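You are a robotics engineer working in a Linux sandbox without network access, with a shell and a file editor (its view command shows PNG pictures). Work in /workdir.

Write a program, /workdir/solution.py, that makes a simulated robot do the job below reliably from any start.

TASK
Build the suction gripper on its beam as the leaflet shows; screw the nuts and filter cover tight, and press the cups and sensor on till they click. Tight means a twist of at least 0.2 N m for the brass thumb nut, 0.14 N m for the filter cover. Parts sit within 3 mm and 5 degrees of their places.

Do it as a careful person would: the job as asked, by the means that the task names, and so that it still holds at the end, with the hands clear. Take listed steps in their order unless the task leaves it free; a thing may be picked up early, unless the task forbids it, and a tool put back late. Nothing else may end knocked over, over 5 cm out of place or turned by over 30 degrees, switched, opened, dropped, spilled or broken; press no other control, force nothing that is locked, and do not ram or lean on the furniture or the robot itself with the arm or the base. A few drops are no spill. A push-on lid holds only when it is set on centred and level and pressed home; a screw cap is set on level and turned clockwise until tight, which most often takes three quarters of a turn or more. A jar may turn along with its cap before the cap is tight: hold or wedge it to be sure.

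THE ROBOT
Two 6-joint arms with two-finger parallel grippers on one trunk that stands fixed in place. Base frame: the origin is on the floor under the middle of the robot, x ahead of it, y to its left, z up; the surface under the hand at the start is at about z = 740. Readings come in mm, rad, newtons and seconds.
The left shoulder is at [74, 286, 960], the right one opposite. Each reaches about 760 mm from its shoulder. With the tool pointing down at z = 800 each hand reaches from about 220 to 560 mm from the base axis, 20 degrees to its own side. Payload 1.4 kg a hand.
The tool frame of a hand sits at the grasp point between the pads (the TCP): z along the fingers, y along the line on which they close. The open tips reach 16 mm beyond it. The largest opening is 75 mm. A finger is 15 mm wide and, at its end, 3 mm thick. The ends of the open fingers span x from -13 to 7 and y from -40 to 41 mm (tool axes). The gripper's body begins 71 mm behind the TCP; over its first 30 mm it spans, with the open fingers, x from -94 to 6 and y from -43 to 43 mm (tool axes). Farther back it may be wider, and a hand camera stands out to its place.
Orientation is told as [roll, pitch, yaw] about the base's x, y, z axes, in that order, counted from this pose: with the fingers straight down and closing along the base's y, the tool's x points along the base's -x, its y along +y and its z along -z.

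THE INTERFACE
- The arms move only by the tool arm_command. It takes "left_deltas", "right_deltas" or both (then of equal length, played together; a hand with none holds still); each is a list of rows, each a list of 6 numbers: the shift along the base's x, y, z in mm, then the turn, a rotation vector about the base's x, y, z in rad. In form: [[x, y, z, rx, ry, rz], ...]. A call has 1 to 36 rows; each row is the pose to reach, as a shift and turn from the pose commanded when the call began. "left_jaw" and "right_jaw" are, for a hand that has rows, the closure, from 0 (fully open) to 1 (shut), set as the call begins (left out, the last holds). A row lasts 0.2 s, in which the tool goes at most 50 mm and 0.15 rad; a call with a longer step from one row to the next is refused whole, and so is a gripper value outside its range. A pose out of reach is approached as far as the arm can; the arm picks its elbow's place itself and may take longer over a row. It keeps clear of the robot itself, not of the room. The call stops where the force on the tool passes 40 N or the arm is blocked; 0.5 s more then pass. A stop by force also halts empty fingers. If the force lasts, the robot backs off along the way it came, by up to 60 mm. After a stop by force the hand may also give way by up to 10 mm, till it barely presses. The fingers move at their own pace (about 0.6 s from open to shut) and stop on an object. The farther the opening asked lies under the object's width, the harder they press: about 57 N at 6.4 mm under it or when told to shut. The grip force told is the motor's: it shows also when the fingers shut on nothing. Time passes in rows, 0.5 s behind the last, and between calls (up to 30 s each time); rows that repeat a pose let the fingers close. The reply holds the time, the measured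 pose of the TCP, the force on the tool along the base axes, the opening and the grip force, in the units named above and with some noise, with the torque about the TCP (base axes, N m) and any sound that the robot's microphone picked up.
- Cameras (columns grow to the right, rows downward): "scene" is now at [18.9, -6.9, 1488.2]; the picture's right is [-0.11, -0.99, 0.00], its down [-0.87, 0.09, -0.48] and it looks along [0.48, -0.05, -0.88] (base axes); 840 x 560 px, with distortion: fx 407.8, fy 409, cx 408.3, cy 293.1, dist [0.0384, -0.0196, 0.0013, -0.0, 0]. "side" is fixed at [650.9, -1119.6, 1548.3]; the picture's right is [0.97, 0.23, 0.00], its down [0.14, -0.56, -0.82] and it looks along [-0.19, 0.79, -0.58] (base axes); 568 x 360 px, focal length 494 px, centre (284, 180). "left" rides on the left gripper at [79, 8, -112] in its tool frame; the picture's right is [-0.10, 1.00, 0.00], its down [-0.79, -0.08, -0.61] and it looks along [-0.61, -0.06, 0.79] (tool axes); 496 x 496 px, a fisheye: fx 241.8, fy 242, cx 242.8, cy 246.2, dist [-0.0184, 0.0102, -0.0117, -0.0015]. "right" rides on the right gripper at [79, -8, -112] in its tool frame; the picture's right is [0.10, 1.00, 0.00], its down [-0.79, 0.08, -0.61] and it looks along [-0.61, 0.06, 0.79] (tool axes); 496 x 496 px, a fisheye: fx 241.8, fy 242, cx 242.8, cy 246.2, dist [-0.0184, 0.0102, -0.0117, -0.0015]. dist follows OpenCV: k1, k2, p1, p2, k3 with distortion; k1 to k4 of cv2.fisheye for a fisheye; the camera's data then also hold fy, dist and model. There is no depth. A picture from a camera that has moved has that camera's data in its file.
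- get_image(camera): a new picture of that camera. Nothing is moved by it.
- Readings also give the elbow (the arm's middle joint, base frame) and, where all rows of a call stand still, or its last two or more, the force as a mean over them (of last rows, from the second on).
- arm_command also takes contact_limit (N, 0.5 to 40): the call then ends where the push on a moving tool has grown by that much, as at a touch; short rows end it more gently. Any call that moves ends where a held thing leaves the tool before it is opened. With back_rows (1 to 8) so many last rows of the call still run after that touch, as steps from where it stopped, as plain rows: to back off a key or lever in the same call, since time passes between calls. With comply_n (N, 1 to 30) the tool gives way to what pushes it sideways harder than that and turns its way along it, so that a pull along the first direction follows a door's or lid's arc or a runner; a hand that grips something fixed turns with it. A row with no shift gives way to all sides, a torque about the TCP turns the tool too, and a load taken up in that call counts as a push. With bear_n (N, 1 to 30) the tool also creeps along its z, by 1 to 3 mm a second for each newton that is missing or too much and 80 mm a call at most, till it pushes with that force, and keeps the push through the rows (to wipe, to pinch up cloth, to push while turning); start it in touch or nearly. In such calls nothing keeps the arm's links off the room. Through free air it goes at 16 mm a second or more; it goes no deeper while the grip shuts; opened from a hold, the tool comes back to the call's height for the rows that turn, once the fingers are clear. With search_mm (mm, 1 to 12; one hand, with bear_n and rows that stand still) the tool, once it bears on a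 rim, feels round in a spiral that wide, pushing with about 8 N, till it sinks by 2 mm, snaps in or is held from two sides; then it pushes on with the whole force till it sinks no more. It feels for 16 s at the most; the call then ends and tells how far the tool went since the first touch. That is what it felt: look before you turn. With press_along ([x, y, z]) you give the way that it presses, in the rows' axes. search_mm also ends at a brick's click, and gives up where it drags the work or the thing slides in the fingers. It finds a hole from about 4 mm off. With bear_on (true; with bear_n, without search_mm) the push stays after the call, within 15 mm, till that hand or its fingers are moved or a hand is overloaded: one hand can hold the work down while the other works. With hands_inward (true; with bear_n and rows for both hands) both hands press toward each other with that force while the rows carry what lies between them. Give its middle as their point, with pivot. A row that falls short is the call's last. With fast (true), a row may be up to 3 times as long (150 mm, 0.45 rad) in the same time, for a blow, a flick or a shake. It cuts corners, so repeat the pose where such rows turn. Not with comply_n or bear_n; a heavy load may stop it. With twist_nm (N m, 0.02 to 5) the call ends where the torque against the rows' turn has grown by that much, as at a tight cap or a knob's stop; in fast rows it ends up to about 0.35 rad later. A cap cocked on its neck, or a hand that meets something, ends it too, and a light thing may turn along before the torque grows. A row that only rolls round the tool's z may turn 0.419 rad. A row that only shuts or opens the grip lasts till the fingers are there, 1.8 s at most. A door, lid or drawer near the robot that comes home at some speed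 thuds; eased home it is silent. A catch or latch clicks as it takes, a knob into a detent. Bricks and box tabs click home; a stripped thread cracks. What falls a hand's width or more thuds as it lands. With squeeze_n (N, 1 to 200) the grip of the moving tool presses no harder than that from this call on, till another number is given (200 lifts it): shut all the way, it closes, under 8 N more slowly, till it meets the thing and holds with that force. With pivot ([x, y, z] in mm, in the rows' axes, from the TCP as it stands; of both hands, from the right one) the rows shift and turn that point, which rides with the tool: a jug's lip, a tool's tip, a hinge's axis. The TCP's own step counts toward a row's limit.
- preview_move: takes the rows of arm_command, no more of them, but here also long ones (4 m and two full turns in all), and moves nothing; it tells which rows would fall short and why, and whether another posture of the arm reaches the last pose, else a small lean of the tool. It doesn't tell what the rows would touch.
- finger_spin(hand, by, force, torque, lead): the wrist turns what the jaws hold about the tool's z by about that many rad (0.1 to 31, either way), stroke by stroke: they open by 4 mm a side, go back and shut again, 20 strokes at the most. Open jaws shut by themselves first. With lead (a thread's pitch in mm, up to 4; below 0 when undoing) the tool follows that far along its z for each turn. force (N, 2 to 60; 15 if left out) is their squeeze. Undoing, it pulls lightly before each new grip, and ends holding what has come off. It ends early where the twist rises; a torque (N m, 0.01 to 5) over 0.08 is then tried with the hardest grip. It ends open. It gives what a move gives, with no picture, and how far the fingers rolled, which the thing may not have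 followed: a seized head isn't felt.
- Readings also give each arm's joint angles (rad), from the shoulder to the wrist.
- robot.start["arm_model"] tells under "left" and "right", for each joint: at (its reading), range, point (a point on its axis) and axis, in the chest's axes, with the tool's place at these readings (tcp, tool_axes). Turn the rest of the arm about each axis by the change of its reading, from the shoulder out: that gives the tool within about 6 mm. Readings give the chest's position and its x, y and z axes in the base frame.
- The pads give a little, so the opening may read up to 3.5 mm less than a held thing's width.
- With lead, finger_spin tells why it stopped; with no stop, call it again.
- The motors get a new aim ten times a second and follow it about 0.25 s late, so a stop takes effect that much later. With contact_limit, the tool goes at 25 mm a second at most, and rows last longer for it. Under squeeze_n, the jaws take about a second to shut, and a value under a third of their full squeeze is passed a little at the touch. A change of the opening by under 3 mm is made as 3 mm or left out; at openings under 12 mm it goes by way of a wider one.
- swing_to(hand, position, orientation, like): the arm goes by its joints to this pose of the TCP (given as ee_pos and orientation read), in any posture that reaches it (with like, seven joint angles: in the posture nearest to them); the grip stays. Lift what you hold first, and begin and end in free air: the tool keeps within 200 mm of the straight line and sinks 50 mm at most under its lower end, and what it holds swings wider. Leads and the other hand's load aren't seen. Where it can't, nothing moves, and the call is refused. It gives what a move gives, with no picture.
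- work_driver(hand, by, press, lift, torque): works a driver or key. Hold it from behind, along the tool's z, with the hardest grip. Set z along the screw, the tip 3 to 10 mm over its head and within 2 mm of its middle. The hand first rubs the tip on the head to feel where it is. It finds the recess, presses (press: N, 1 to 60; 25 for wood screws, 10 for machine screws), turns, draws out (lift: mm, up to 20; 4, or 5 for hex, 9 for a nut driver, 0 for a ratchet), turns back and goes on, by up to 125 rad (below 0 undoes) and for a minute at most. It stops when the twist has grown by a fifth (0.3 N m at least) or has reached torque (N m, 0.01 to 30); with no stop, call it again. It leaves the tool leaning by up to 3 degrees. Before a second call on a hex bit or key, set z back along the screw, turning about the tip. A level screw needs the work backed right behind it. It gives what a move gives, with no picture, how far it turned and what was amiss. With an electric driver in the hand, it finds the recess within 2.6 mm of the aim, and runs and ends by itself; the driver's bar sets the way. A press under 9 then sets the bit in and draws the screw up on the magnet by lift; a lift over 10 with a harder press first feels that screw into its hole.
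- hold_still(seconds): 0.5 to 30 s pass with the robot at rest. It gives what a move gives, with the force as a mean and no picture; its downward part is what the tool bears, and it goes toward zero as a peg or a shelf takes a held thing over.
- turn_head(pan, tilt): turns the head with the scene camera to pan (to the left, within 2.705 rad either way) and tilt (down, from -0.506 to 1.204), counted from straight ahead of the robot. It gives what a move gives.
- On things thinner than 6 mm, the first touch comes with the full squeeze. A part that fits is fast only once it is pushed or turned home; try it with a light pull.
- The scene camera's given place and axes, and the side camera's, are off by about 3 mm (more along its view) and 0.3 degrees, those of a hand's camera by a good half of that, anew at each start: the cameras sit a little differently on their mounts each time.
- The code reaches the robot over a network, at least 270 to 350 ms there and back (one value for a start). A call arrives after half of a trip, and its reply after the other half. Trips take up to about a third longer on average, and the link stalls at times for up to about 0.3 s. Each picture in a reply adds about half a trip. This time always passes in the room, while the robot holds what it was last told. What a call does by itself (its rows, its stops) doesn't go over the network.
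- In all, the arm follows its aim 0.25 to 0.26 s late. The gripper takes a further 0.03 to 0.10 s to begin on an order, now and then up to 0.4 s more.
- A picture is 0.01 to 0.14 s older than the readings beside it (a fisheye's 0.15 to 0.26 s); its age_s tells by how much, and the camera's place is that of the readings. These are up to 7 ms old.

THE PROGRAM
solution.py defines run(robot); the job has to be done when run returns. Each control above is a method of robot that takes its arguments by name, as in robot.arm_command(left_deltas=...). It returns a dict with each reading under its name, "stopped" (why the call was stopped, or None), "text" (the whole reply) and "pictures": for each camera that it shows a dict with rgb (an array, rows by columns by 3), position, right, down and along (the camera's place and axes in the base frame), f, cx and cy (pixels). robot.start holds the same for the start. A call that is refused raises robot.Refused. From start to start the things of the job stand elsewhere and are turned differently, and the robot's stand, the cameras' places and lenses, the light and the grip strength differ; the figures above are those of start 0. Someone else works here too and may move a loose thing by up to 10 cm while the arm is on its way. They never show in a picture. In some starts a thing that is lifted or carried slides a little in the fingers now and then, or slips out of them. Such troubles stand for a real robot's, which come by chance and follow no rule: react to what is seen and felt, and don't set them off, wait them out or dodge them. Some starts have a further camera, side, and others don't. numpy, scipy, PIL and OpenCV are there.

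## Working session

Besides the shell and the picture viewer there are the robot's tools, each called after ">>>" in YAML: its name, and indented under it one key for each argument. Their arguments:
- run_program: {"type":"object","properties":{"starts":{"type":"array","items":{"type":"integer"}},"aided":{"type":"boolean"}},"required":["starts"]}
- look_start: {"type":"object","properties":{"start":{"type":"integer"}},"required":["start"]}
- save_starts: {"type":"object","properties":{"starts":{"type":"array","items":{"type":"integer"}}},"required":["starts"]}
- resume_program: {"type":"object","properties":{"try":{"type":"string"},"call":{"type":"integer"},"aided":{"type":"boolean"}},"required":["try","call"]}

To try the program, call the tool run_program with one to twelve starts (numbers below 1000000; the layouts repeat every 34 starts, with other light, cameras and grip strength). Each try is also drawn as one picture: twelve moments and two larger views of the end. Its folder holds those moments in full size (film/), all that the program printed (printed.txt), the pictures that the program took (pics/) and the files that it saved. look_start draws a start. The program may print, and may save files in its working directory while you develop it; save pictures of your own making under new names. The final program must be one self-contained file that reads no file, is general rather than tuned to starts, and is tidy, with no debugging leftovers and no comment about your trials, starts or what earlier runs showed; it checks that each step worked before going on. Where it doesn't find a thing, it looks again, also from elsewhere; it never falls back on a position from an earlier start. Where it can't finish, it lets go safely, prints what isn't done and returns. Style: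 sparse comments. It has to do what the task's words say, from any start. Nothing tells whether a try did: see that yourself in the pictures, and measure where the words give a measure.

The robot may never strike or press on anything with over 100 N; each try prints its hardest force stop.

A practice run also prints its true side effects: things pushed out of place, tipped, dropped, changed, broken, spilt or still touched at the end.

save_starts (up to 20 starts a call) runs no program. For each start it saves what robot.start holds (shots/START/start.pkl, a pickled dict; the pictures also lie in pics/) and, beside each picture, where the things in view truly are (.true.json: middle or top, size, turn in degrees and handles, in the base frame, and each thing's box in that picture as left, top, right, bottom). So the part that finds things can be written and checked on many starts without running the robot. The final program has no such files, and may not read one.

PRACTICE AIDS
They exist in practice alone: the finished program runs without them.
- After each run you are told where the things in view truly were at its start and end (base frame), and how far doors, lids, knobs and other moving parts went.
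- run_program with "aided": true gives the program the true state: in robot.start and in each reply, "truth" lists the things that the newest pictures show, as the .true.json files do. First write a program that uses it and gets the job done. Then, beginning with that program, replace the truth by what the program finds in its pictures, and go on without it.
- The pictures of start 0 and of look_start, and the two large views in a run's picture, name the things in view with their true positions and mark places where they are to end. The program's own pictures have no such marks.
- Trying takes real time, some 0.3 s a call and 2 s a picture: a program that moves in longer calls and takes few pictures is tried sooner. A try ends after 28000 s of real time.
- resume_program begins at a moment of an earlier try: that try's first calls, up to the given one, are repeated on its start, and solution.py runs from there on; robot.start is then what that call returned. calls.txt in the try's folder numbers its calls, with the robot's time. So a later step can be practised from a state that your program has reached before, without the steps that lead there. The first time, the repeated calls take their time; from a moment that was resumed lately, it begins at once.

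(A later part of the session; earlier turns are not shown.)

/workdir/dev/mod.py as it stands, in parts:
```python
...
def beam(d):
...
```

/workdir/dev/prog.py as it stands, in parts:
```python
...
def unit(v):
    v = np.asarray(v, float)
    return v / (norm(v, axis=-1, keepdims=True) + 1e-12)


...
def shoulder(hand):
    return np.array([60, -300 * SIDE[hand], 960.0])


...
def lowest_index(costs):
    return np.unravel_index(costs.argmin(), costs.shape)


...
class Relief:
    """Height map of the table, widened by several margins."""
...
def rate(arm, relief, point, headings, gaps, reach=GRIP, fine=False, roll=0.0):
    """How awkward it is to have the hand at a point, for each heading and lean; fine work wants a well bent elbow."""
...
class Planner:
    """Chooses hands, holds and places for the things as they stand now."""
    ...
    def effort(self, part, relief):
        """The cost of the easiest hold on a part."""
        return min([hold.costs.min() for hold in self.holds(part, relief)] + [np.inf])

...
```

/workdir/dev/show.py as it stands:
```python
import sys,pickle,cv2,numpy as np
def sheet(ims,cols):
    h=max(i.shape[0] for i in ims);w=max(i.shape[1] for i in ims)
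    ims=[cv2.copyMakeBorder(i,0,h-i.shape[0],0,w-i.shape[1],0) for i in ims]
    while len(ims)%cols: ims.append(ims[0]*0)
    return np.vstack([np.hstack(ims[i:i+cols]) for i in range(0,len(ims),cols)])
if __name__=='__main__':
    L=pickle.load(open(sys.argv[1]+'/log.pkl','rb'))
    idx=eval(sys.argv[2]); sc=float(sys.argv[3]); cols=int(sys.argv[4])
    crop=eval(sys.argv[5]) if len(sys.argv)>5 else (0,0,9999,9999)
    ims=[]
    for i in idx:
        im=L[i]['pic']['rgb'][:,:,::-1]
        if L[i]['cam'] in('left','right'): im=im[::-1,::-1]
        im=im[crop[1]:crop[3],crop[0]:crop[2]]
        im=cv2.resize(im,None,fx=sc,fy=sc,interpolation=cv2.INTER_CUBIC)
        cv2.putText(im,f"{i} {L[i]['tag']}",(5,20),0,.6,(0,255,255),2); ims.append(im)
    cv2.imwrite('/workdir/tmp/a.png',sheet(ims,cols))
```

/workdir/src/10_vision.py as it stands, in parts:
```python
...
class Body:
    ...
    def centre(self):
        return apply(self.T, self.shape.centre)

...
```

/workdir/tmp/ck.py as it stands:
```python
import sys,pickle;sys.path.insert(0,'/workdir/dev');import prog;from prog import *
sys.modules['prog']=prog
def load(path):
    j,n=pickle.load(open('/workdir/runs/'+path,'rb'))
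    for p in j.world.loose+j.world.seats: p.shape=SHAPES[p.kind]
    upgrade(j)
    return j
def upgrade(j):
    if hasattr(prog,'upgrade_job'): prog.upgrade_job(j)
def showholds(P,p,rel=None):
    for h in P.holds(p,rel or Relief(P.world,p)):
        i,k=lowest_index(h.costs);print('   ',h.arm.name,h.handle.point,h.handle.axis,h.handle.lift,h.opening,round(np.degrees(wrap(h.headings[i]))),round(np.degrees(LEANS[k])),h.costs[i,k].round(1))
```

```bash
cd /workdir; cat tmp/ot.sh tmp/L.sh tmp/ov.sh; for s in 2 23 16 31 1; do echo "== $s"; grep -a "=====\|TROUBLE\|Error" runs/042_start$s/log.txt | cut -c1-165; done
```

```text
#!/bin/bash
# troubles with the move before, repeated lines collapsed
grep -E "TROUBLE|=====|END| press |screw |Traceback" runs/$1/log.txt | sed -E 's/h\(\(0, 0, [0-9]+\), (None|[0-9]), 0\) //; s/Trouble\(//; s/ +/ /g' | grep -B1 TROUBLE | grep -v '^--' | awk '{k=$0; sub(/^ *[0-9]+ [0-9.]+ /,"",k); if (k!=last) print; last=k}' | cut -c1-${2:-130}
L () 
{ 
    awk -v a=$2 -v b=$3 '$1>=a && $1<=b' runs/038_start$1/log.txt | grep -vE " look |checkpoint" | sed -E 's/ +/ /g' | cut -c1-${4:-170}
}
#!/bin/bash
# overview: run start
grep -E "TROUBLE|=====|END| press |screw |aim lost|Traceback" runs/$1/log.txt | sed -E 's/h\(\(0, 0, [0-9]+\), (None|[0-9]), 0\) //; s/Trouble\(//; s/ +/ /g' | cut -c1-${2:-150}
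== 2
  42  110.3 =====  25.6 cup       at [658. -39.] tilt 0 right DRAG [ 0.  0. 17.] [ 30.  35. -90.] by [ 21. -21.]
  59  160.0 =====  28.1 cup       at [659. -39.] tilt 0 left DRAG [ 0.  0. 17.] [ -7.  40. -90.] by [  0. 120.]
  65  181.6 TROUBLE Moved('a part nearby has been moved')
  75  208.8 =====  29.3 cup       at [659. -40.] tilt 0 right DRAG [ 0.  0. 17.] [ 0. 45.  0.] by [   0. -120.]
  83  234.3 =====  13.7 cup       at [672. -42.] tilt 0 right h((0, 0, 13), None, 5.5) o39 pick(38,50) -> [ 502.5 -285. ] (0,50)
  85  239.4 TROUBLE Moved('the cup is not where it was')
  93  255.0 =====  31.6 cup       at [653. -51.] tilt 81 right DRAG [ 0.  0. 16.] [53. 50. 90.] by [11. 28.]
  98  269.0 TROUBLE Moved('a part nearby has been moved')
 108  291.6 =====  33.8 cup       at [653. -52.] tilt 81 right DRAG [ 0.  0. 16.] [ 7. 35. 90.] by [ 28. -11.]
 123  332.5 =====  32.9 cup       at [647. -53.] tilt 82 left DRAG [ 0.  0. 16.] [-15.  40. -90.] by [23. 55.]
 139  380.6 =====  34.3 cup       at [648. -52.] tilt 85 right DRAG [ 0.  0. 16.] [ 38.  30. -90.] by [ 21. -21.]
 155  427.7 =====  35.4 cup       at [653. -54.] tilt 82 right DRAG [ 0.  0. 16.] [-172.  -35.  -90.] by [30.  0.]
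 170  470.1 =====  37.6 cup       at [658. -56.] tilt 82 right DRAG [ 0.  0. 16.] [-142.  -35.   90.] by [30.  0.]
 185  512.2 =====  39.4 cup       at [658. -56.] tilt 80 right DRAG [ 0.  0. 16.] [ 0. 35. 90.] by [30.  0.]
 201  556.5 =====  12.3 nut       at [758. 214.] tilt 0 left DRAG [ 0.  0. 12.] [  7.  50. -90.] by [-83.  34.]
 216  604.4 =====  15.1 nut       at [761. 228.] tilt 0 left DRAG [ 0.  0. 12.] [-22.  50.  90.] by [-64.  64.]
 223  631.1 =====   1.1 cross arm at [444.  47.] tilt 0 right h((0, 0, 22), 0, 0) o38 pick(93,25) -> SEAT [ 596. -167.] (-0,25)
 261  703.9 =====   6.1 cup       at [ 663. -113.] tilt 0 right h((0, 0, 13), None, 0) o39 pick(-7,40) -> [ 415.  -297.5] (0,40)
 285  751.1 =====  39.8 cup       at [663. -58.] tilt 81 right DRAG [ 0.  0. 16.] [ 38.  30. -90.] by [  0. -60.]
 304  802.6 =====  39.8 cup       at [665. -55.] tilt 82 right DRAG [ 0.  0. 16.] [-180.  -30.  -90.] by [  0. -60.]
 320  849.6 =====  33.2 cup       at [661. -73.] tilt 180 right DRAG [ 0.  0. 17.] [-7. 45.  0.] by [  0. -60.]
 335  889.3 =====  26.3 cup       at [658. -94.] tilt 84 right DRAG [ 0.  0. 16.] [ 30.  25. -90.] by [ 11. -28.]
 338  903.2 TROUBLE Moved('a part nearby has been moved')
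 346  926.4 =====  27.5 cup       at [652. -86.] tilt 84 right DRAG [ 0.  0. 16.] [45. 40.  0.] by [ 11. -28.]
 361  964.0 =====  17.1 nut       at [768. 216.] tilt 0 left DRAG [ 0.  0. 12.] [ 15.  60. -90.] by [-85.  85.]
 369  995.9 =====   2.3 cross arm at [393.  54.] tilt 0 right h((0, 0, 22), 0, 0) o38 pick(98,35) -> SEAT [597. -74.] (-0,35)
 374 1012.5 TROUBLE Moved('a part nearby has been moved')
 382 1031.2 =====   2.3 cross arm at [391.  62.] tilt 0 right h((0, 0, 22), 0, 0) o38 pick(98,35) -> SEAT [597. -74.] (-0,35)
 386 1042.7 TROUBLE Moved('a part nearby has been moved')
 396 1070.1 =====  20.6 nut       at [759. 220.] tilt 93 left DRAG [ 0.  0. 18.] [-22.  65. -90.] by [-90.  -0.]
 403 1096.1 =====   2.3 cross arm at [391.  62.] tilt 0 right h((0, 0, 22), 0, 0) o38 pick(98,35) -> SEAT [597. -74.] (-0,35)
 434 1158.3 =====   3.5 nut       at [520. 100.] tilt 0 left h((0, 0, 13), None, 0) o42 pick(-38,20) -> [417.5  77.5] (-30,20)
 453 1195.1 =====   4.8 cross arm at [483. 331.] tilt 0 left h((0, 0, 22), 0, 0) o38 pick(108,30) -> SEAT [597. 110.] (-0,30)
 484 1254.6 =====   6.2 cross arm at [410. 213.] tilt 0 left h((0, 0, 22), 0, 0) o38 pick(-99,45) -> SEAT [597.  18.] (-0,45)
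 519 1318.4 =====   0.2 filter    at [ 345. -224.] tilt 0 right h((0, 0, 16), None, 0) o32 pick(15,25) -> SEAT [ 596. -226.] (7,25)
 549 1370.1 =====   0.5 cover     at [ 519. -123.] tilt 0 right h((0, 0, 24), None, 0) o46 pick(22,25) -> SEAT [ 596. -226.] (7,25)
 635 1581.7 =====  13.1 sensor    at [511. -40.] tilt 90 left h((0, 0, 20), 1, 0) o43 pick(22,55) -> [380. 235.] (15,-20)
 655 1631.3 =====   0.8 sensor    at [381. 236.] tilt 0 left h((0, 0, 20), 1, 0) o50 pick(15,30) -> SEAT [597. 170.] (-0,30)
== 23
  37   95.8 =====  12.0 cross arm at [545. 399.] tilt 0 left h((0, -56.15, 35), None, 0) o27 pick(7,20) -> [387.5  90. ] (-60,20)
  56  137.0 =====  11.5 nut       at [782. 276.] tilt 0 left DRAG [ 0.  0. 12.] [  7.  55. -90.] by [-111.   46.]
  71  181.5 =====  16.1 nut       at [772. 276.] tilt 103 left DRAG [ 0.  0. 18.] [-7. 50. 90.] by [-111.   46.]
  73  191.2 TROUBLE Moved('the nut lies the other way up')
  75  195.6 =====  16.7 nut       at [774. 276.] tilt 80 left DRAG [ 0.  0. 19.] [ 30.  65. -90.] by [-111.   46.]
  91  247.6 =====  17.1 nut       at [773. 276.] tilt 96 left DRAG [ 0.  0. 18.] [-30.  65.  90.] by [-120.   -0.]
 105  293.1 =====  19.9 nut       at [772. 275.] tilt 92 left DRAG [ 0.  0. 18.] [ 22.  50. -90.] by [-111.   46.]
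 121  340.0 =====  20.1 nut       at [771. 277.] tilt 94 left DRAG [ 0.  0. 18.] [-22.  45.  90.] by [-83.  34.]
 137  387.7 =====  23.3 nut       at [761. 277.] tilt 180 left DRAG [ 0.  0. 12.] [-22.  45.  90.] by [-83.  34.]
 154  434.7 =====   3.1 cross arm at [500.  20.] tilt 0 left h((0, 0, 22), 0, 0) o38 pick(-82,40) -> SEAT [588.  27.] (0,40)
 179  482.5 =====   4.4 cup       at [ 675. -133.] tilt 0 right h((0, 0, 13), None, 0) o39 pick(15,40) -> [ 562.5 -437.5] (-15,40)
 200  526.6 =====   0.9 cross arm at [397. 145.] tilt 0 right h((0, 0, 22), 0, 0) o38 pick(79,25) -> SEAT [ 589. -158.] (0,25)
 225  576.1 =====   4.7 nut       at [656. 127.] tilt 0 left h((0, 0, 13), None, 0) o42 pick(-7,35) -> [387.5  90. ] (-30,35)
 239  608.4 TROUBLE Trouble('the hand does not get to the nut')
 241  612.2 =====   8.5 nut       at [656. 126.] tilt 0 left h((0, 0, 13), None, 0) o42 pick(-15,35) -> [387.5  90. ] (-30,35)
 264  654.5 =====   1.2 cross arm at [406. 324.] tilt 0 left h((0, 0, 22), 0, 0) o38 pick(40,30) -> SEAT [588. 120.] (0,30)
 296  710.0 =====   6.1 cup       at [683. -42.] tilt 0 right h((0, 0, 13), None, 0) o39 pick(15,50) -> [ 500. -435.] (-15,50)
 318  757.8 =====   2.1 cross arm at [450.  95.] tilt 0 right h((0, 0, 22), 0, 0) o38 pick(89,35) -> SEAT [588. -65.] (0,35)
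 321  766.5 TROUBLE Moved('the cross arm is not where it was')
 329  785.5 =====   6.3 cross arm at [419.  97.] tilt 0 right h((0, 28, 22), 0, 0) o31 pick(82,30) -> SEAT [588. -65.] (0,30)
 359  840.8 =====   0.2 filter    at [ 526. -231.] tilt 0 right h((0, 0, 16), None, 0) o32 pick(7,25) -> SEAT [ 589. -217.] (7,25)
 386  885.8 =====   0.2 cover     at [ 408. -303.] tilt 0 right h((0, 0, 24), None, 0) o46 pick(0,25) -> SEAT [ 589. -217.] (7,25)
 463 1071.8 =====  11.1 sensor    at [ 620. -392.] tilt 90 right h((0, 0, 20), 1, 0) o50 pick(-10,25) -> [ 377.5 -290. ] (0,25)
 479 1102.4 =====   8.7 sensor    at [ 383. -290.] tilt 91 right h((0, 0, 20), 1, 0) o50 pick(-1,-20) -> [472.5  85. ] (15,55)
 497 1139.2 =====   0.6 sensor    at [470.  84.] tilt 0 left h((0, 0, 20), 1, 0) o50 pick(15,25) -> SEAT [587. 179.] (0,25)
== 16
  43  114.7 =====  16.8 cup       at [ 779. -171.] tilt 0 right DRAG [ 0.  0. 17.] [ 0. 55. 90.] by [ -46. -111.]
  58  157.8 =====  26.5 cup       at [ 772. -186.] tilt 80 right DRAG [ 0.  0. 16.] [15. 60. 90.] by [-60.  -0.]
  75  202.7 =====  28.7 cup       at [ 771. -184.] tilt 82 right DRAG [ 0.  0. 16.] [ 0. 50. 90.] by [-83. -34.]
  91  248.4 =====  32.9 cup       at [ 774. -183.] tilt 81 right DRAG [ 0.  0. 16.] [15. 65. 90.] by [-83. -34.]
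 106  290.9 =====  21.8 cup       at [ 758. -195.] tilt 180 right DRAG [ 0.  0. 17.] [-7. 45. 90.] by [-28. -11.]
 121  333.7 =====  17.4 cup       at [ 738. -191.] tilt 86 right DRAG [ 0.  0. 16.] [ 30.  40. -90.] by [  0. -30.]
 138  382.9 =====  13.2 cup       at [ 735. -194.] tilt 0 right h((0, 0, 13), None, 5.5) o39 pick(22,55) -> [ 465. -195.] (15,55)
 152  411.2 TROUBLE Moved('the cup is not in the fingers')
 160  433.0 =====  11.4 sensor    at [ 725. -353.] tilt 90 right DRAG [ 0.  0. 14.] [-7. 40. 90.] by [-120.   -0.]
 174  478.3 =====  21.1 cup       at [ 735. -187.] tilt 90 right DRAG [ 0.  0. 16.] [30. 65. 90.] by [-11. -28.]
 191  519.5 =====  18.8 cup       at [ 732. -182.] tilt 86 right DRAG [ 0.  0. 16.] [ 7. 40. 90.] by [   0. -120.]
 205  563.4 =====  22.7 cup       at [ 728. -201.] tilt 82 right DRAG [ 0.  0. 16.] [-22.  55.   0.] by [  0. -60.]
 219  598.7 =====  24.9 cup       at [ 727. -199.] tilt 88 right DRAG [ 0.  0. 16.] [-7. 35. 90.] by [  0. -60.]
 233  640.2 =====  21.7 cup       at [ 724. -214.] tilt 87 right DRAG [ 0.  0. 16.] [30. 55. 90.] by [ 11. -28.]
 247  677.9 =====  23.1 cup       at [ 727. -201.] tilt 86 right DRAG [ 0.  0. 16.] [-158.  -35.   90.] by [   0. -120.]
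 264  733.9 =====  27.9 cup       at [ 727. -200.] tilt 80 right DRAG [ 0.  0. 16.] [-22.  55.   0.] by [  0. -60.]
 278  770.7 =====  24.2 cup       at [ 724. -212.] tilt 87 right DRAG [ 0.  0. 16.] [38. 65. 90.] by [ 11. -28.]
 293  813.4 =====  19.8 cup       at [ 724. -216.] tilt 86 right DRAG [ 0.  0. 16.] [ 22.  35. -90.] by [ 11. -28.]
 309  858.3 =====  25.0 cup       at [ 724. -222.] tilt 90 right DRAG [ 0.  0. 16.] [ 22.  35. -90.] by [  0. -90.]
 325  904.1 =====  26.6 cup       at [ 722. -223.] tilt 88 right DRAG [ 0.  0. 16.] [ 0. 65. 90.] by [ 11. -28.]
 340  948.6 =====  26.8 cup       at [ 724. -224.] tilt 86 right DRAG [ 0.  0. 16.] [165. -35. -90.] by [ 11. -28.]
 353  990.5 =====  28.8 cup       at [ 725. -222.] tilt 87 right DRAG [ 0.  0. 16.] [-15.  35.  90.] by [  0. -90.]
 370 1041.9 =====  22.1 cup       at [ 723. -232.] tilt 84 right h((0, 0, 13), None, 0) o39 pick(-11,50) -> [ 442.5 -280. ] (0,45)
 393 1089.1 =====   3.0 cross arm at [526. 330.] tilt 0 left h((0, 0, 22), 0, 0) o38 pick(87,35) -> SEAT [641. 173.] (0,35)
 431 1161.2 =====   3.4 cross arm at [449. 125.] tilt 0 right h((0, 0, 22), 0, 0) o38 pick(99,40) -> SEAT [ 641. -105.] (0,40)
 467 1231.6 =====   5.6 cross arm at [448. 289.] tilt 0 left h((0, 0, 22), 0, 0) o38 pick(84,45) -> SEAT [641.  80.] (0,45)
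 499 1294.2 =====   4.8 nut       at [589. -34.] tilt 0 right h((0, 0, 13), None, 0) o42 pick(15,30) -> [425.   77.5] (45,30)
 520 1338.9 =====   6.7 cross arm at [504. 129.] tilt 0 right h((0, -28, 22), 0, 0) o38 pick(89,45) -> SEAT [641. -12.] (0,45)
 558 1406.4 =====   1.5 filter    at [ 555. -332.] tilt 0 right h((0, 0, 16), None, 0) o32 pick(0,35) -> SEAT [ 641. -164.] (15,35)
 560 1411.5 TROUBLE Moved('a part nearby has been moved')
 652 1697.4 =====   1.5 filter    at [ 554. -336.] tilt 0 right h((0, 0, 16), None, 0) o32 pick(-7,35) -> SEAT [ 641. -164.] (15,35)
 683 1750.1 =====   2.6 cover     at [ 489. -268.] tilt 0 right h((0, 0, 24), None, 0) o46 pick(83,35) -> SEAT [ 641. -164.] (15,35)
== 31
  36   94.5 =====   0.5 cross arm at [294.  53.] tilt 0 right h((0, 0, 22), 0, 0) o38 pick(95,20) -> SEAT [ 493. -164.] (-0,20)
  69  160.1 =====   3.1 cup       at [438. -62.] tilt 0 right h((0, 0, 13), None, 0) o39 pick(30,20) -> [ 467.5 -410. ] (-15,20)
  89  198.2 =====   0.5 cross arm at [369.  44.] tilt 0 right h((0, 0, 22), 0, 0) o38 pick(81,20) -> SEAT [493. -71.] (-0,20)
 115  247.0 =====   3.1 nut       at [564. 130.] tilt 0 left h((0, 0, 13), None, 0) o42 pick(-15,20) -> [372.5 -15. ] (-45,20)
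 128  276.7 TROUBLE Moved('the nut is not in the fingers')
 136  296.5 =====   1.4 cross arm at [319. 243.] tilt 0 left h((0, 0, 22), 0, 0) o38 pick(-91,20) -> SEAT [494. 113.] (-0,20)
 165  353.2 =====   8.9 sensor    at [430.  22.] tilt 90 right h((0, 0, 20), 1, 0) o50 pick(43,50) -> [305. -15.] (105,-25)
 184  402.0 =====   1.8 cross arm at [397. 328.] tilt 0 left h((0, 0, 22), 0, 0) o38 pick(90,20) -> SEAT [494.  21.] (-0,20)
 187  414.2 TROUBLE Moved('a part nearby has been moved')
 195  437.6 =====   1.7 cross arm at [394. 331.] tilt 0 left h((0, 0, 22), 0, 0) o38 pick(90,20) -> SEAT [494.  21.] (-0,20)
 198  448.6 TROUBLE Moved('a part nearby has been moved')
 206  471.7 =====   1.7 cross arm at [393. 330.] tilt 0 left h((0, 0, 22), 0, 0) o38 pick(90,20) -> SEAT [494.  21.] (-0,20)
 211  485.6 TROUBLE Moved('a part nearby has been moved')
 219  508.8 =====   1.8 cross arm at [394. 329.] tilt 0 left h((0, 0, 22), 0, 0) o38 pick(90,20) -> SEAT [494.  21.] (-0,20)
 224  522.5 TROUBLE Moved('a part nearby has been moved')
 232  546.0 =====   1.8 cross arm at [394. 330.] tilt 0 left h((0, 0, 22), 0, 0) o38 pick(90,20) -> SEAT [494.  21.] (-0,20)
 235  556.9 TROUBLE Moved('a part nearby has been moved')
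 243  580.1 =====   1.8 cross arm at [393. 329.] tilt 0 left h((0, 0, 22), 0, 0) o38 pick(90,20) -> SEAT [494.  21.] (-0,20)
 248  593.8 TROUBLE Moved('a part nearby has been moved')
 256  617.1 =====   1.8 cross arm at [394. 331.] tilt 0 left h((0, 0, 22), 0, 0) o38 pick(90,20) -> SEAT [494.  21.] (-0,20)
 261  631.0 TROUBLE Moved('a part nearby has been moved')
 269  654.2 =====   1.8 cross arm at [395. 331.] tilt 0 left h((0, 0, 22), 0, 0) o38 pick(90,20) -> SEAT [494.  21.] (-0,20)
 274  668.0 TROUBLE Moved('a part nearby has been moved')
 282  691.2 =====   1.8 cross arm at [394. 329.] tilt 0 left h((0, 0, 22), 0, 0) o38 pick(90,20) -> SEAT [494.  21.] (-0,20)
 287  705.1 TROUBLE Moved('a part nearby has been moved')
 295  728.3 =====   1.8 cross arm at [395. 331.] tilt 0 left h((0, 0, 22), 0, 0) o38 pick(90,20) -> SEAT [494.  21.] (-0,20)
 300  742.1 TROUBLE Moved('a part nearby has been moved')
 308  765.4 =====   1.8 cross arm at [395. 330.] tilt 0 left h((0, 0, 22), 0, 0) o38 pick(90,20) -> SEAT [494.  21.] (-0,20)
 313  779.0 TROUBLE Moved('a part nearby has been moved')
 321  802.2 =====   1.8 cross arm at [394. 331.] tilt 0 left h((0, 0, 22), 0, 0) o38 pick(90,20) -> SEAT [494.  21.] (-0,20)
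 326  815.9 TROUBLE Moved('a part nearby has been moved')
 334  838.9 =====   1.8 cross arm at [395. 330.] tilt 0 left h((0, 0, 22), 0, 0) o38 pick(90,20) -> SEAT [494.  21.] (-0,20)
 339  852.6 TROUBLE Moved('a part nearby has been moved')
 347  875.9 =====   1.8 cross arm at [395. 330.] tilt 0 left h((0, 0, 22), 0, 0) o38 pick(90,20) -> SEAT [494.  21.] (-0,20)
 352  889.7 TROUBLE Moved('a part nearby has been moved')
 360  913.0 =====   1.8 cross arm at [395. 331.] tilt 0 left h((0, 0, 22), 0, 0) o38 pick(90,20) -> SEAT [494.  21.] (-0,20)
 365  926.8 TROUBLE Moved('a part nearby has been moved')
 373  950.0 =====   1.8 cross arm at [395. 330.] tilt 0 left h((0, 0, 22), 0, 0) o38 pick(90,20) -> SEAT [494.  21.] (-0,20)
 378  963.5 TROUBLE Moved('a part nearby has been moved')
 386  986.7 =====   1.8 cross arm at [395. 331.] tilt 0 left h((0, 0, 22), 0, 0) o38 pick(90,20) -> SEAT [494.  21.] (-0,20)
 391 1000.3 TROUBLE Moved('a part nearby has been moved')
 399 1023.6 =====   1.8 cross arm at [396. 331.] tilt 0 left h((0, 0, 22), 0, 0) o38 pick(90,20) -> SEAT [494.  21.] (-0,20)
 404 1037.3 TROUBLE Moved('a part nearby has been moved')
 412 1060.7 =====   1.8 cross arm at [396. 330.] tilt 0 left h((0, 0, 22), 0, 0) o38 pick(90,20) -> SEAT [494.  21.] (-0,20)
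 417 1074.5 TROUBLE Moved('a part nearby has been moved')
 425 1097.7 =====   1.8 cross arm at [395. 332.] tilt 0 left h((0, 0, 22), 0, 0) o38 pick(90,20) -> SEAT [494.  21.] (-0,20)
 430 1111.3 TROUBLE Moved('a part nearby has been moved')
== 1
  43  120.1 =====  12.5 cup       at [654.  22.] tilt 0 left h((0, 0, 13), None, 5.5) o39 pick(-22,40) -> [382.5  52.5] (-45,40)
  65  171.9 =====   1.8 cross arm at [514. -25.] tilt 0 right h((0, 0, 22), 0, 0) o38 pick(91,30) -> SEAT [ 593. -106.] (-0,30)
  97  235.8 =====   3.5 nut       at [510. 160.] tilt 0 left h((0, 0, 13), None, 0) o42 pick(-15,20) -> [462.5 192.5] (-15,20)
 114  270.8 =====   1.9 cross arm at [401. 340.] tilt 0 left h((0, 0, 22), 0, 0) o38 pick(-79,25) -> SEAT [594. 171.] (-0,25)
 140  320.5 =====   6.1 nut       at [667.  84.] tilt 0 left h((0, 0, 13), None, 0) o42 pick(-15,40) -> [425. 305.] (0,40)
 162  363.6 =====   2.9 cross arm at [489. 301.] tilt 0 left h((0, 0, 22), 0, 0) o38 pick(-81,35) -> SEAT [594.  78.] (-0,35)
 190  416.8 =====   4.0 cross arm at [421. 137.] tilt 0 right h((0, 0, 22), 0, 0) o38 pick(107,45) -> SEAT [593. -14.] (-0,45)
 219  478.0 =====   0.4 filter    at [ 487. -375.] tilt 0 right h((0, 0, 16), None, 0) o32 pick(-7,25) -> SEAT [ 593. -166.] (15,25)
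 243  521.3 =====   0.4 cover     at [ 516. -212.] tilt 0 right h((0, 0, 24), None, 0) o46 pick(0,25) -> SEAT [ 593. -166.] (15,25)
 333  739.4 =====   9.0 sensor    at [ 472. -273.] tilt 90 right h((0, 0, 20), 1, 0) o50 pick(-49,-20) -> [477.5 110. ] (0,55)
 355  788.9 =====   0.4 sensor    at [490. 104.] tilt 0 left h((0, 0, 20), 1, 0) o50 pick(-1,25) -> SEAT [594. 230.] (-0,25)
 376  834.3 TROUBLE Moved('the sensor has turned in the fingers')
 379  838.2 ===== unload   4.6 sensor    at [573. 233.] tilt 5 left h((0, 0, 20), 1, 0) o48 pick(-0,50) -> [477.5 110. ] (-30,50)
 389  857.5 TROUBLE Moved('the sensor lies the other way up')
 397  878.6 =====  16.1 sensor    at [478. 110.] tilt 180 left h((0, 0, 20), 1, 0) o50 pick(-30,55) -> [377.5 177.5] (15,-20)
 399  898.0 TROUBLE Moved('the sensor lies the other way up')
 401  902.7 =====   0.3 sensor    at [478. 109.] tilt 1 left h((0, 0, 20), 1, 0) o50 pick(-30,25) -> SEAT [594. 230.] (-0,25)
 405  908.9 TROUBLE Moved('the sensor lies the other way up')
 407  913.4 =====  16.0 sensor    at [478. 110.] tilt 179 left h((0, 0, 20), 1, 0) o50 pick(-30,55) -> [377.5 177.5] (15,-20)
 423  956.1 =====   8.3 sensor    at [376. 178.] tilt 90 left h((0, 0, 20), 1, 0) o50 pick(15,55) -> [377.5 267.5] (0,-20)
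 438  992.8 =====   0.3 sensor    at [376. 267.] tilt 0 left h((0, 0, 20), 1, 0) o50 pick(-1,25) -> SEAT [594. 230.] (-0,25)
```

```bash
cd /workdir; cat > tmp/L.sh <<'EOF'
L () { awk -v a=$2 -v b=$3 '$1>=a && $1<=b' runs/${RUN:-042}_start$1/log.txt | grep -vE " look |checkpoint" | sed -E 's/ +/ /g' | cut -c1-${4:-170}; }
EOF
. tmp/L.sh; L 23 56 150 | grep -v blob | head -70; echo; L 18 36 70 | grep -v blob | head -20; for s in 8 18 13 28 32 19 17; do echo "== $s"; bash tmp/ot.sh 042_start$s 150; done
```

```text
 56 137.0 refit cross arm 0.81 241 [-0.21 0.09 0.72 -0. 0. 0.15] [397.36 145.11 763.35]
 56 137.0 ===== 11.5 nut at [782. 276.] tilt 0 left DRAG [ 0. 0. 12.] [ 7. 55. -90.] by [-111. 46.]
 58 147.6 refit nut 0.67 107 [ 1.89 -0.44 1.53 -0. 0. 0. ] [782. 276.46 747. ]
 60 150.7 refit nut 0.6 92 [-0.56 -0.05 -0.85 -0. 0. 0. ] [783.9 276.03 748.53]
 62 155.0 over [-0.34 1.19 -0.39 0.04 0.21 0.05] [([793.0, 272.0, 747.0], 0, -178.0, [740.0, 754.0])]
 63 162.8 dragged [-119.16 41.48 -21.58 0.5 3.09 -1.04] [ 5.17 -1.18 -0.17]
 71 181.5 ===== 16.1 nut at [772. 276.] tilt 103 left DRAG [ 0. 0. 18.] [-7. 50. 90.] by [-111. 46.]
 73 191.2 refit nut 0.25 115 [-0.16 -2.15 -0.04 0.02 -0.21 -0.04] [771.59 276.43 752.48]
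 73 191.2 absent? nut [771.59 276.43 752.48] 0.25 115.39 0.97
 73 191.2 flipped? 0.51 101
 73 191.2 TROUBLE Moved('the nut lies the other way up')
 75 195.6 ===== 16.7 nut at [774. 276.] tilt 80 left DRAG [ 0. 0. 19.] [ 30. 65. -90.] by [-111. 46.]
 78 212.5 refit nut 0.52 99 [-1.54 -0.67 -2.68 0.05 -0.27 0.01] [774.48 275.79 752.85]
 80 215.6 refit nut 0.47 88 [ 2.2 -0.93 2.54 0.03 -0.04 0.07] [772.94 275.12 750.17]
 80 215.6 flipped? 0.25 104
 80 215.6 absent? nut [665.05 183.7 747. ] 0.19 36.0 0.98
 82 219.6 over [ 0.63 0.9 -0.21 0.17 -0.12 0.47] [([781.0, 269.0, 752.0], 90, 97.0, [736.0, 768.0])]
 83 227.5 dragged [-119.3 43.04 -23.39 0.31 3.7 -0.42] [ 5.67 -1.88 -0.12]
 91 247.6 ===== 17.1 nut at [773. 276.] tilt 96 left DRAG [ 0. 0. 18.] [-30. 65. 90.] by [-120. -0.]
 93 257.6 refit nut 0.4 65 [ 1.14 2.29 -0.71 -0.02 -0.02 0.29] [773.38 275.63 753.91]
 93 257.6 flipped? 0.25 74
 95 260.6 refit nut 0.3 51 [-0.15 0.27 -0.49 0. 0. -0.02] [774.52 277.92 753.2 ]
 95 260.6 absent? nut [774.52 277.92 753.2 ] 0.3 51.1 1.0
 95 260.6 flipped? 0.28 54
 96 263.5 over [ 0.18 0.15 1.89 0.15 -0.45 -0.14] [([781.0, 269.0, 752.0], 90, 97.0, [736.0, 768.0])]
 97 271.4 dragged [-135.47 1.59 -31.61 0.37 5.44 0.11] [ 4.13 -0.15 -1.51]
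 101 282.6 search 0.41 162 0.78 190 [-0.07 2.93 -0.01 0.32 -0.03 0.17]
 103 287.0 search 0.62 409 0.83 400 [-0.11 -4.86 0.39 -0.1 -0.01 -0. ]
 105 293.1 ===== 19.9 nut at [772. 275.] tilt 92 left DRAG [ 0. 0. 18.] [ 22. 50. -90.] by [-111. 46.]
 107 302.8 refit nut 0.79 95 [ 1.47 -1.56 0.45 -0.02 0.21 -0.22] [772.28 275.46 752.76]
 109 306.3 refit nut 0.69 86 [-0.42 0.59 -0.68 0.02 -0.12 -0.21] [773.75 273.9 753.21]
 112 312.3 over [-0.22 0.3 -2.08 0.28 -0.61 0.23] [([781.0, 268.0, 752.0], 90, 98.0, [736.0, 768.0])]
 113 320.2 dragged [-126.58 40.14 -31.33 0.59 4.61 -1.5 ] [ 4.22 -1.01 -0.99]
 121 340.0 ===== 20.1 nut at [771. 277.] tilt 94 left DRAG [ 0. 0. 18.] [-22. 45. 90.] by [-83. 34.]
 123 350.4 refit nut 0.49 71 [ 4.2 2.91 -0.11 -0.03 0.08 0.29] [770.79 276.51 753.67]
 123 350.4 flipped? 0.25 67
 125 354.1 refit nut 0.49 57 [-0.74 -0.4 -0.54 -0.01 0.12 -0.06] [774.99 279.42 753.56]
 125 354.1 flipped? 0.26 63
 128 361.7 over [-0.9 -0.38 -0.4 0.21 0. -0.25] [([781.0, 268.0, 752.0], 90, 97.0, [736.0, 768.0])]
 129 368.2 dragged [-100.63 27.86 -30.47 -0.15 5.11 -1.24] [ 5.68 -0.95 -0.4 ]
 137 387.7 ===== 23.3 nut at [761. 277.] tilt 180 left DRAG [ 0. 0. 12.] [-22. 45. 90.] by [-83. 34.]
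 139 397.2 refit nut 0.78 122 [ 0.26 1.28 0.31 -0.42 -0.19 0. ] [761.45 276.85 747. ]
 141 400.3 refit nut 0.68 124 [-0.35 -3.05 1.12 0.39 0.26 -0. ] [761.71 278.13 747.31]
 145 407.7 over [-0.16 0.28 -0.57 0.34 1.15 0.37] [([767.0, 269.0, 747.0], 180, 4.0, [740.0, 754.0])]
 146 414.1 dragged [-94.58 28.37 -22.04 0.31 4.17 -1.13] [ 5.4 -0.77 -0.08]

 37 99.8 ===== 13.2 cross arm at [680. 157.] tilt 0 left h((0, 56.15, 35), None, 0) o27 pick(-15,35) -> [515. 435.] (60,35)
 40 112.4 refit cross arm 0.79 240 [ 0.68 1.93 -0.26 0. 0. 0.08] [679.72 157.37 763.35]
 42 115.9 refit cross arm 0.7 234 [-0.29 -1.48 -0.07 0. 0. 0.11] [680.4 159.29 763.09]
 44 120.1 at grasp [ 0.37 -0.22 -0. 0.02 0.06 0.14]
 45 122.2 closed 9.7 52.5 [([677.0, 149.0, 764.0], 0, 13.0, [740.0, 787.0])]
 49 131.1 held cross arm 0.67 238 [-0.12 -0.89 -1.51 -0.49 0.62 -1.32] 9.7 range 0.0 -0.0
 51 135.5 put 738.68 [-2.5 -0.1 2.3]
 55 141.2 refit cross arm 0.71 249 [ 2.15 1.31 -0.19 0. 0. -0.84] [567.02 433.21 763.35]
 55 141.2 ===== 19.0 cross arm at [794. 395.] tilt 0 left h((0, 56.15, 35), None, 0) o27 pick(0,60) -> [412.5 45. ] (0,60)
 57 149.7 refit cross arm 0.63 260 [ 0.25 2.61 -1.17 -0. 0. 0.22] [793.59 395.28 763.35]
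 59 153.0 refit cross arm 0.65 207 [ 0.52 -3.33 -0.84 -0. 0. -0.98] [793.85 397.89 762.18]
 66 164.7 at grasp [-0.58 -0.05 0.36 0.02 0.09 -0.08]
 67 166.8 closed 10.1 52.1 [([792.0, 386.0, 764.0], 1, 165.0, [739.0, 788.0])]
== 8
== 18
 263 533.7 ===== 1.9 cover at [ 677. -191.] tilt 0 right o46 pick(0,40) -> SEAT [ 597. -164.] (15,40)
 266 539.1 TROUBLE Moved('the cover is not where it was')
== 13
 400 827.6 ===== 0.3 sensor at [452. 104.] tilt 0 left o50 pick(-17,25) -> SEAT [602. 229.] (-0,25)
 403 840.3 TROUBLE Moved('a part nearby has been moved')
== 28
 208 436.0 ===== 2.4 filter at [ 528. -187.] tilt 0 right o32 pick(83,35) -> SEAT [ 586. -221.] (7,35)
 215 457.1 TROUBLE 'the right hand met something')
== 32
 152 332.2 ===== 2.0 cross arm at [476. 349.] tilt 0 left o38 pick(92,25) -> SEAT [597. 166.] (-0,25)
 167 365.8 TROUBLE Moved('the cross arm is not in the fingers')
== 19
 357 766.3 ===== 11.9 sensor at [ 417. -149.] tilt 90 left o43 pick(-42,45) -> [297.5 245. ] (-30,-30)
 370 798.4 TROUBLE 'the hand does not get to the sensor')
== 17
 143 295.9 ===== 3.3 cup at [561. -50.] tilt 0 right o39 pick(7,25) -> [335. 20.] (45,25)
 147 304.0 TROUBLE Moved('the cup is not where it was')
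 285 550.3 ===== 0.1 cover at [ 558. -276.] tilt 0 right o46 pick(0,20) -> SEAT [ 499. -215.] (7,20)
 290 558.5 TROUBLE Moved('the cover is not where it was')
```

```bash
cd /workdir/tmp; cat > f2.py <<'EOF'
from ck import *
import glob
for run,xy in (('042_start2',(658,-39)),('042_start2',(758,214)),('042_start23',(782,276)),('042_start16',(779,-171)),('042_start16',(780,-120))):
    f=min(glob.glob(f'/workdir/runs/{run}/ck/*.pkl'),key=lambda f:int(f.split('/')[-1][:-4]))
    j=load(f[len('/workdir/runs/'):]);w=j.world;p=min(w.loose,key=lambda p:norm(p.centre[:2]-xy));P=Planner(w,j.arms);rel=Relief(w,[p])
    print(run,p.kind,p.centre.round(),[ (a.name,round(norm((p.centre-a.base-shoulder(a.name))[:2]))) for a in j.arms],'effort',round(P.effort(p,rel),1))
    for h in ((10,14) if p.kind=='nut' else (15,20)):
      for back in (0,4):
        row=[]
        for roll in (0,15,-15,30,-30,45,-45):
            best=(np.inf,)
            for a in j.arms:
                pt=np.r_[p.centre[:2],740+h]-back*unit((p.centre-shoulder(a.name))*[1,1,0])
                c=rate(a,rel,pt,HEADINGS,(HANDLES[p.kind][0].width+9,20),np.array([2,0,13.5]),roll=rad(roll));i,k=lowest_index(c)
                if c[i,k]<best[0]: best=(c[i,k],a.name[0],round(np.degrees(HEADINGS[i])),round(np.degrees(LEANS[k])))
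            row.append(f'{roll}: {best[0]:.1f} {best[1:]}' if best[0]<99 else f'{roll}: -')
        print('  ',h,back,' | '.join(row))
EOF
python3 f2.py
```

```text
042_start2 cup [658. -39. 752.] [('left', 700), ('right', 661)] effort inf
   15 0 0: - | 15: 6.4 ('r', 22, 40) | -15: - | 30: 4.5 ('r', 45, 45) | -30: - | 45: 4.6 ('r', 45, 45) | -45: -
   15 4 0: - | 15: - | -15: - | 30: - | -30: - | 45: - | -45: -
   20 0 0: 4.0 ('r', 7, 45) | 15: 2.1 ('r', 38, 45) | -15: - | 30: 1.2 ('r', 38, 45) | -30: - | 45: 2.6 ('r', 45, 45) | -45: -
   20 4 0: - | 15: 3.4 ('r', 15, 40) | -15: - | 30: 1.9 ('r', 45, 45) | -30: - | 45: 2.2 ('r', 53, 50) | -45: -
042_start2 nut [758. 214. 747.] [('left', 718), ('right', 875)] effort inf
   10 0 0: - | 15: - | -15: - | 30: - | -30: - | 45: - | -45: -
   10 4 0: 3.7 ('l', -7, 55) | 15: - | -15: - | 30: - | -30: - | 45: - | -45: -
   14 0 0: - | 15: - | -15: - | 30: 6.0 ('l', -15, 55) | -30: - | 45: - | -45: -
   14 4 0: 3.7 ('l', -7, 55) | 15: 3.3 ('l', -7, 55) | -15: - | 30: 5.0 ('l', -15, 55) | -30: - | 45: - | -45: -
042_start23 nut [782. 276. 747.] [('left', 731), ('right', 922)] effort inf
   10 0 0: - | 15: - | -15: - | 30: - | -30: - | 45: - | -45: -
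   10 4 0: - | 15: - | -15: - | 30: - | -30: - | 45: - | -45: -
   14 0 0: - | 15: - | -15: - | 30: 8.6 ('l', -7, 60) | -30: - | 45: - | -45: -
   14 4 0: - | 15: - | -15: - | 30: 7.5 ('l', -7, 60) | -30: - | 45: - | -45: -
042_start16 cup [ 779. -171.  752.] [('left', 860), ('right', 739)] effort inf
   15 0 0: - | 15: - | -15: - | 30: - | -30: - | 45: - | -45: -
   15 4 0: - | 15: - | -15: - | 30: - | -30: - | 45: - | -45: -
   20 0 0: - | 15: - | -15: - | 30: - | -30: - | 45: - | -45: 3.5 ('r', 30, 65)
   20 4 0: - | 15: - | -15: - | 30: - | -30: - | 45: - | -45: 3.1 ('r', 30, 65)
042_start16 cup [ 779. -120.  752.] [('left', 833), ('right', 749)] effort inf
   15 0 0: - | 15: - | -15: - | 30: - | -30: - | 45: - | -45: -
   15 4 0: - | 15: - | -15: - | 30: - | -30: - | 45: - | -45: -
   20 0 0: - | 15: - | -15: - | 30: - | -30: - | 45: - | -45: -
   20 4 0: - | 15: - | -15: - | 30: - | -30: - | 45: - | -45: -
```

```bash
cd /workdir/tmp; cat > f3.py <<'EOF'
from ck import *
import glob
true={2:(593,-23.3),23:(592.5,-23),16:(643,26.5),8:(593,27),18:(593,27),13:(593.5,27),1:(593,27),28:(593,-23),32:(592.5,27),19:(493.3,27.5),17:(493,-22.7)}
for s,t in true.items():
    fs=sorted(glob.glob(f'/workdir/runs/042_start{s}/ck/*.pkl'),key=lambda f:int(f.split('/')[-1][:-4]))
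    for f in (fs[0],fs[-1]):
        j=load(f[len('/workdir/runs/'):]);off=j.world.beam.p[:2]-t
        print(s,'frame off',off.round(1),*[f'| {a.name[0]} base-off {(a.base-np.r_[off,0]).round(1)} q {np.degrees(a.errors[:6]).round(1)}' for a in j.arms])
EOF
python3 f3.py
```

```text
2 frame off [ 3.8 -4.9] | l base-off [-18.1   5.8   0.6] q [ 0.2  0.3 -1.8 -2.1 -0.7  4.6] | r base-off [-10.2  -0.1   0.9] q [-0.1 -0.2 -0.8 -1.1  0.3  0.8]
2 frame off [ 3.8 -4.9] | l base-off [-21.7   5.4   2.3] q [ 0.1  0.1 -1.1 -3.1 -0.2  4.3] | r base-off [-12.    3.5   2.2] q [-0.5 -0.5 -0.3 -1.5  0.5  0.8]
23 frame off [-4.4  4.2] | l base-off [-4.   1.7  0.6] q [-0.8 -0.  -0.9  0.5 -1.9  0.8] | r base-off [ 4.1 -0.4  1. ] q [ 0.9  0.3 -1.   2.2  2.8  2.1]
23 frame off [-4.4  4.2] | l base-off [-8.3  0.   2.7] q [-0.8 -0.1 -0.1 -0.8 -1.6  0.8] | r base-off [3.6 0.3 1.7] q [ 0.9 -0.3  0.2  1.2  3.1  2.2]
16 frame off [-1.9  7.6] | l base-off [ 5.7 -1.8  0.8] q [ 0.7  0.3 -1.2  2.5  2.4 -0.2] | r base-off [-8.5  1.7  1.2] q [ 0.4  0.1 -1.3 -0.6  1.3 -3.9]
16 frame off [-1.9  7.6] | l base-off [ 1.5 -2.3  4.3] q [ 0.7  0.5 -0.7  1.2  2.5 -0.3] | r base-off [-10.4   3.7   5.4] q [ 0.3 -0.1 -0.1 -1.9  1.6 -3.7]
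8 frame off [-1.5  6.1] | l base-off [-9.6  2.6  1.1] q [-0.5  0.2 -1.4 -0.7 -2.2 -0.7] | r base-off [ 0.2 -0.9  0.8] q [ 0.5 -0.2 -0.5  0.4  1.4 -1.1]
8 frame off [-1.5  6.1] | l base-off [-11.   -0.1   4.2] q [-0.9 -0.5  0.6 -2.2 -2.  -0.7] | r base-off [-1.9  0.5  2.1] q [ 0.4 -0.5  0.4 -0.5  1.5 -1.1]
18 frame off [4.2 7.4] | l base-off [2.1 2.3 0.7] q [-0.   0.3 -1.2  2.1 -0.3  0.3] | r base-off [-14.4  -4.5   0.8] q [ 0.   0.2 -1.4 -1.4  0.2  4.6]
18 frame off [4.2 7.4] | l base-off [1.  0.2 1.4] q [-0.2 -0.2 -0.1  1.3 -0.2  0.1] | r base-off [-16.1  -1.9  -0.5] q [-0.1 -0.5 -0.5 -2.   0.5  4.6]
13 frame off [7.1 4.3] | l base-off [4.8 3.4 1.2] q [ 0.3  0.6 -1.4  2.1 -0.2 -1.7] | r base-off [2.5 5.1 0.6] q [-0.3  0.  -0.6  1.9  0.8 -3.1]
13 frame off [7.1 4.3] | l base-off [2.6 1.9 1.6] q [ 0.3 -0.2 -0.1  1.1  0.1 -1.6] | r base-off [4.7 6.1 0.3] q [-0.2 -1.1  1.2  0.8  1.  -2.8]
1 frame off [0.5 5.3] | l base-off [2.7 3.3 0.9] q [ 0.3  0.2 -1.   1.8 -0.3 -3. ] | r base-off [12.8  0.8  0.9] q [-0.1  0.8 -0.9  4.7  0.2 -4. ]
1 frame off [0.5 5.3] | l base-off [0.6 0.4 1.1] q [ 0.1 -0.1 -0.4  1.3  0.  -2.7] | r base-off [15.5  3.5  0.7] q [-0.3  0.2  0.5  3.7 -0.  -4.4]
28 frame off [-7.9  0.1] | l base-off [ 2.2 -1.1  0.8] q [-0.1  0.3 -1.   2.4  0.7  0.1] | r base-off [13.3 -1.5  0.7] q [ 0.5 -0.6  0.5  2.6  0.3 -4.4]
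28 frame off [-7.9  0.1] | l base-off [ 0.8 -2.5  0.8] q [-0.1 -0.1 -0.2  1.7  0.8  0.2] | r base-off [7.9 1.3 1.5] q [ 0.1 -0.4  0.5  1.8  0.5 -4.7]
32 frame off [3.9 0.1] | l base-off [2.6 4.7 0.8] q [ 0.1  0.2 -1.2  1.7 -0.5  0.9] | r base-off [-11.2  -0.1   0.8] q [-0.5 -0.1 -1.1 -1.  -0.6  2.6]
32 frame off [3.9 0.1] | l base-off [0.  2.4 2.6] q [ 0.1 -0.3  0.2  0.3 -0.2  0.9] | r base-off [-14.4   2.1   4.3] q [-0.8 -0.3  0.3 -2.8 -0.7  2.5]
19 frame off [5.5 1.1] | l base-off [-7.   5.7  0.5] q [ 0.1 -0.3 -0.1 -1.5 -1.2  1.1] | r base-off [-17.7   1.4   0.7] q [ 0.3  0.  -1.1 -2.2  1.4  0.8]
19 frame off [5.5 1.1] | l base-off [-9.6  5.9  2.8] q [-0.1 -0.5  0.6 -2.5 -1.2  0.8] | r base-off [-19.    1.1   1.7] q [ 0.3 -0.4 -0.2 -3.1  1.6  0.8]
17 frame off [7.3 6.1] | l base-off [17.   2.8  0.3] q [ 0.8  0.6 -0.2  4.3  1.6  0.3] | r base-off [-2.4  1.2  0.5] q [-0.6  0.3 -0.8  1.2 -0.1  1.1]
17 frame off [7.3 6.1] | l base-off [16.2  3.1 -0.4] q [ 0.9 -0.2  0.6  3.8  2.   0.5] | r base-off [-0.8  1.5  1. ] q [-0.4 -0.9  1.  -0.   0.2  1.4]
```

```bash
cd /workdir; . tmp/L.sh; L 31 184 200; grep -a "absent?" runs/042_start*/log.txt | awk '{print $1,$2,$5,$(NF-2),$(NF-1),$NF}' | sed 's#runs/042_##; s#/log.txt:##' | awk '$NF<0.8' | awk '{k=$1" "$3; c[k]++; if (c[k]<=4) print}' | column -c 200; cat dev/sv.py | head -30
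```

```text
 184 402.0 refit sensor 0.78 114 [-0.06 3.11 -0.01 0. 0. 0.38] [304.67 -13.54 755.05]
 184 402.0 ===== 1.8 cross arm at [397. 328.] tilt 0 left h((0, 0, 22), 0, 0) o38 pick(90,20) -> SEAT [494. 21.] (-0,20)
 187 414.2 refit cross arm 0.76 189 [-2.37 3.43 0.37 0. 0. -0.24] [396.61 327.52 763.35]
 187 414.2 absent? nut [404.91 212.83 747. ] 0.29 56.0 0.21
 187 414.2 TROUBLE Moved('a part nearby has been moved')
 195 437.6 blob ['nut', 'sensor'] 0 [404.14 212.96] 0.89 0.75 ('nut', array([404.4, 212.6, 747. ]), 0)
 195 437.6 ===== 1.7 cross arm at [394. 331.] tilt 0 left h((0, 0, 22), 0, 0) o38 pick(90,20) -> SEAT [494. 21.] (-0,20)
 198 448.6 refit cross arm 0.78 189 [-1.23 -1.34 -0.27 0. 0. -0.16] [394.24 330.95 763.72]
 198 448.6 absent? nut [404.36 212.61 747. ] 0.09 55.0 0.17
 198 448.6 TROUBLE Moved('a part nearby has been moved')
"""sv.py RUN "glob,glob" [k] [cols] [crop around first body, px] : overlays of saved views -> tmp/a.png"""
import sys,glob;sys.path.insert(0,'/workdir/dev')
from prog import *
from show import sheet
k=float(sys.argv[3]) if len(sys.argv)>3 else 2;cols=int(sys.argv[4]) if len(sys.argv)>4 else 3;crop=int(sys.argv[5]) if len(sys.argv)>5 else 0
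ims=[]
for f in sorted(sum((glob.glob(f'/workdir/runs/{sys.argv[1]}/v/{g}.pkl') for g in sys.argv[2].split(',')),[])):
    v,Ts,shapes,others=pickle.load(open(f,'rb'));v.image=v.image.astype(np.float32);B=[Body(s[0],T,s[1]) if isinstance(s,tuple) else Body(s,T) for s,T in zip(shapes,Ts)]
    im=overlay(v,B if len(sys.argv)<7 else [],[o for o in others if all(norm(o.p-b.p)>1e-6 for b in B)],k)
    if crop:
        u=v.project(apply(B[0].T,B[0].shape.centre));u=(v.lens.size-1-u if v.lens.fisheye else u)
        im=cv2.getRectSubPix(im,(int(2*crop*k),int(2*crop*k)),tuple(float(x) for x in k*u))
    cv2.putText(im,f.split('/')[-1][:-4],(5,18),0,.6,(0,255,255),2);ims.append(im)
cv2.imwrite('/workdir/tmp/a.png',sheet(ims,cols))bash: column: command not found
```

```bash
cd /workdir; grep -a "absent?" runs/042_start*/log.txt | sed 's#runs/042_##; s#/log.txt:##' | awk '$NF<0.8' | awk '{k=$1; c[k]++; if (c[k]<=5) print}' | sed -E 's/ +/ /g'; python3 dev/sv.py 042_start31 "0187*,0198*" 1.4 2 0 raw
```

```text
start13 403 840.3 absent? nut [481.5 208.82 747. ] 0.0 107.9 0.0
start16 152 411.2 absent? cup [ 462.13 -193.5 777.94] 0.16 50.25 0.0
start16 560 1411.5 absent? cup [ 498.19 -248.46 751.53] 0.03 94.0 0.0
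start16 560 1411.5 absent? cover [ 552.27 -270.43 757.73] 0.0 128.17 0.38
start17 96 212.2 absent? cover [ 558.18 -276.38 757.72] 0.28 130.0 0.78
start17 147 304.0 absent? cup [561.01 -49.97 751.55] 0.0 62.0 0.0
start18 266 539.1 absent? cover [ 677.02 -191.02 757.72] 0.01 129.21 0.02
start2 65 181.6 absent? cup [ 662.6 -112.64 751.52] 0.05 73.0 0.32
start2 77 215.5 absent? cup [671.59 -41.78 752.83] 0.33 50.14 0.66
start2 85 239.4 absent? cup [671.59 -41.78 752.83] 0.0 93.56 0.27
start2 98 269.0 absent? cup [ 662.31 -113.69 751.52] 0.25 32.8 0.32
start2 228 647.8 absent? cross arm [393.48 53.59 763.35] 0.21 184.4 0.78
start23 321 766.5 absent? cross arm [449.71 95.25 763.35] 0.04 187.97 0.0
start31 128 276.7 absent? nut [371.21 -14.26 765.72] 0.03 67.0 0.45
start31 187 414.2 absent? nut [404.91 212.83 747. ] 0.29 56.0 0.21
start31 198 448.6 absent? nut [404.36 212.61 747. ] 0.09 55.0 0.17
start31 211 485.6 absent? nut [404.29 212.64 747. ] 0.31 58.0 0.33
start31 224 522.5 absent? nut [404.19 212.66 747. ] 0.3 58.0 0.32
start32 167 365.8 absent? cross arm [597.02 166.38 835.08] 0.08 116.4 0.0
start8 126 283.0 absent? nut [374. 395.69 747. ] 0.08 48.03 0.69
start8 128 285.8 absent? nut [374. 395.69 747. ] 0.14 61.59 0.71
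start8 180 380.6 absent? nut [691. 389.67 747. ] 0.04 80.19 0.79
```

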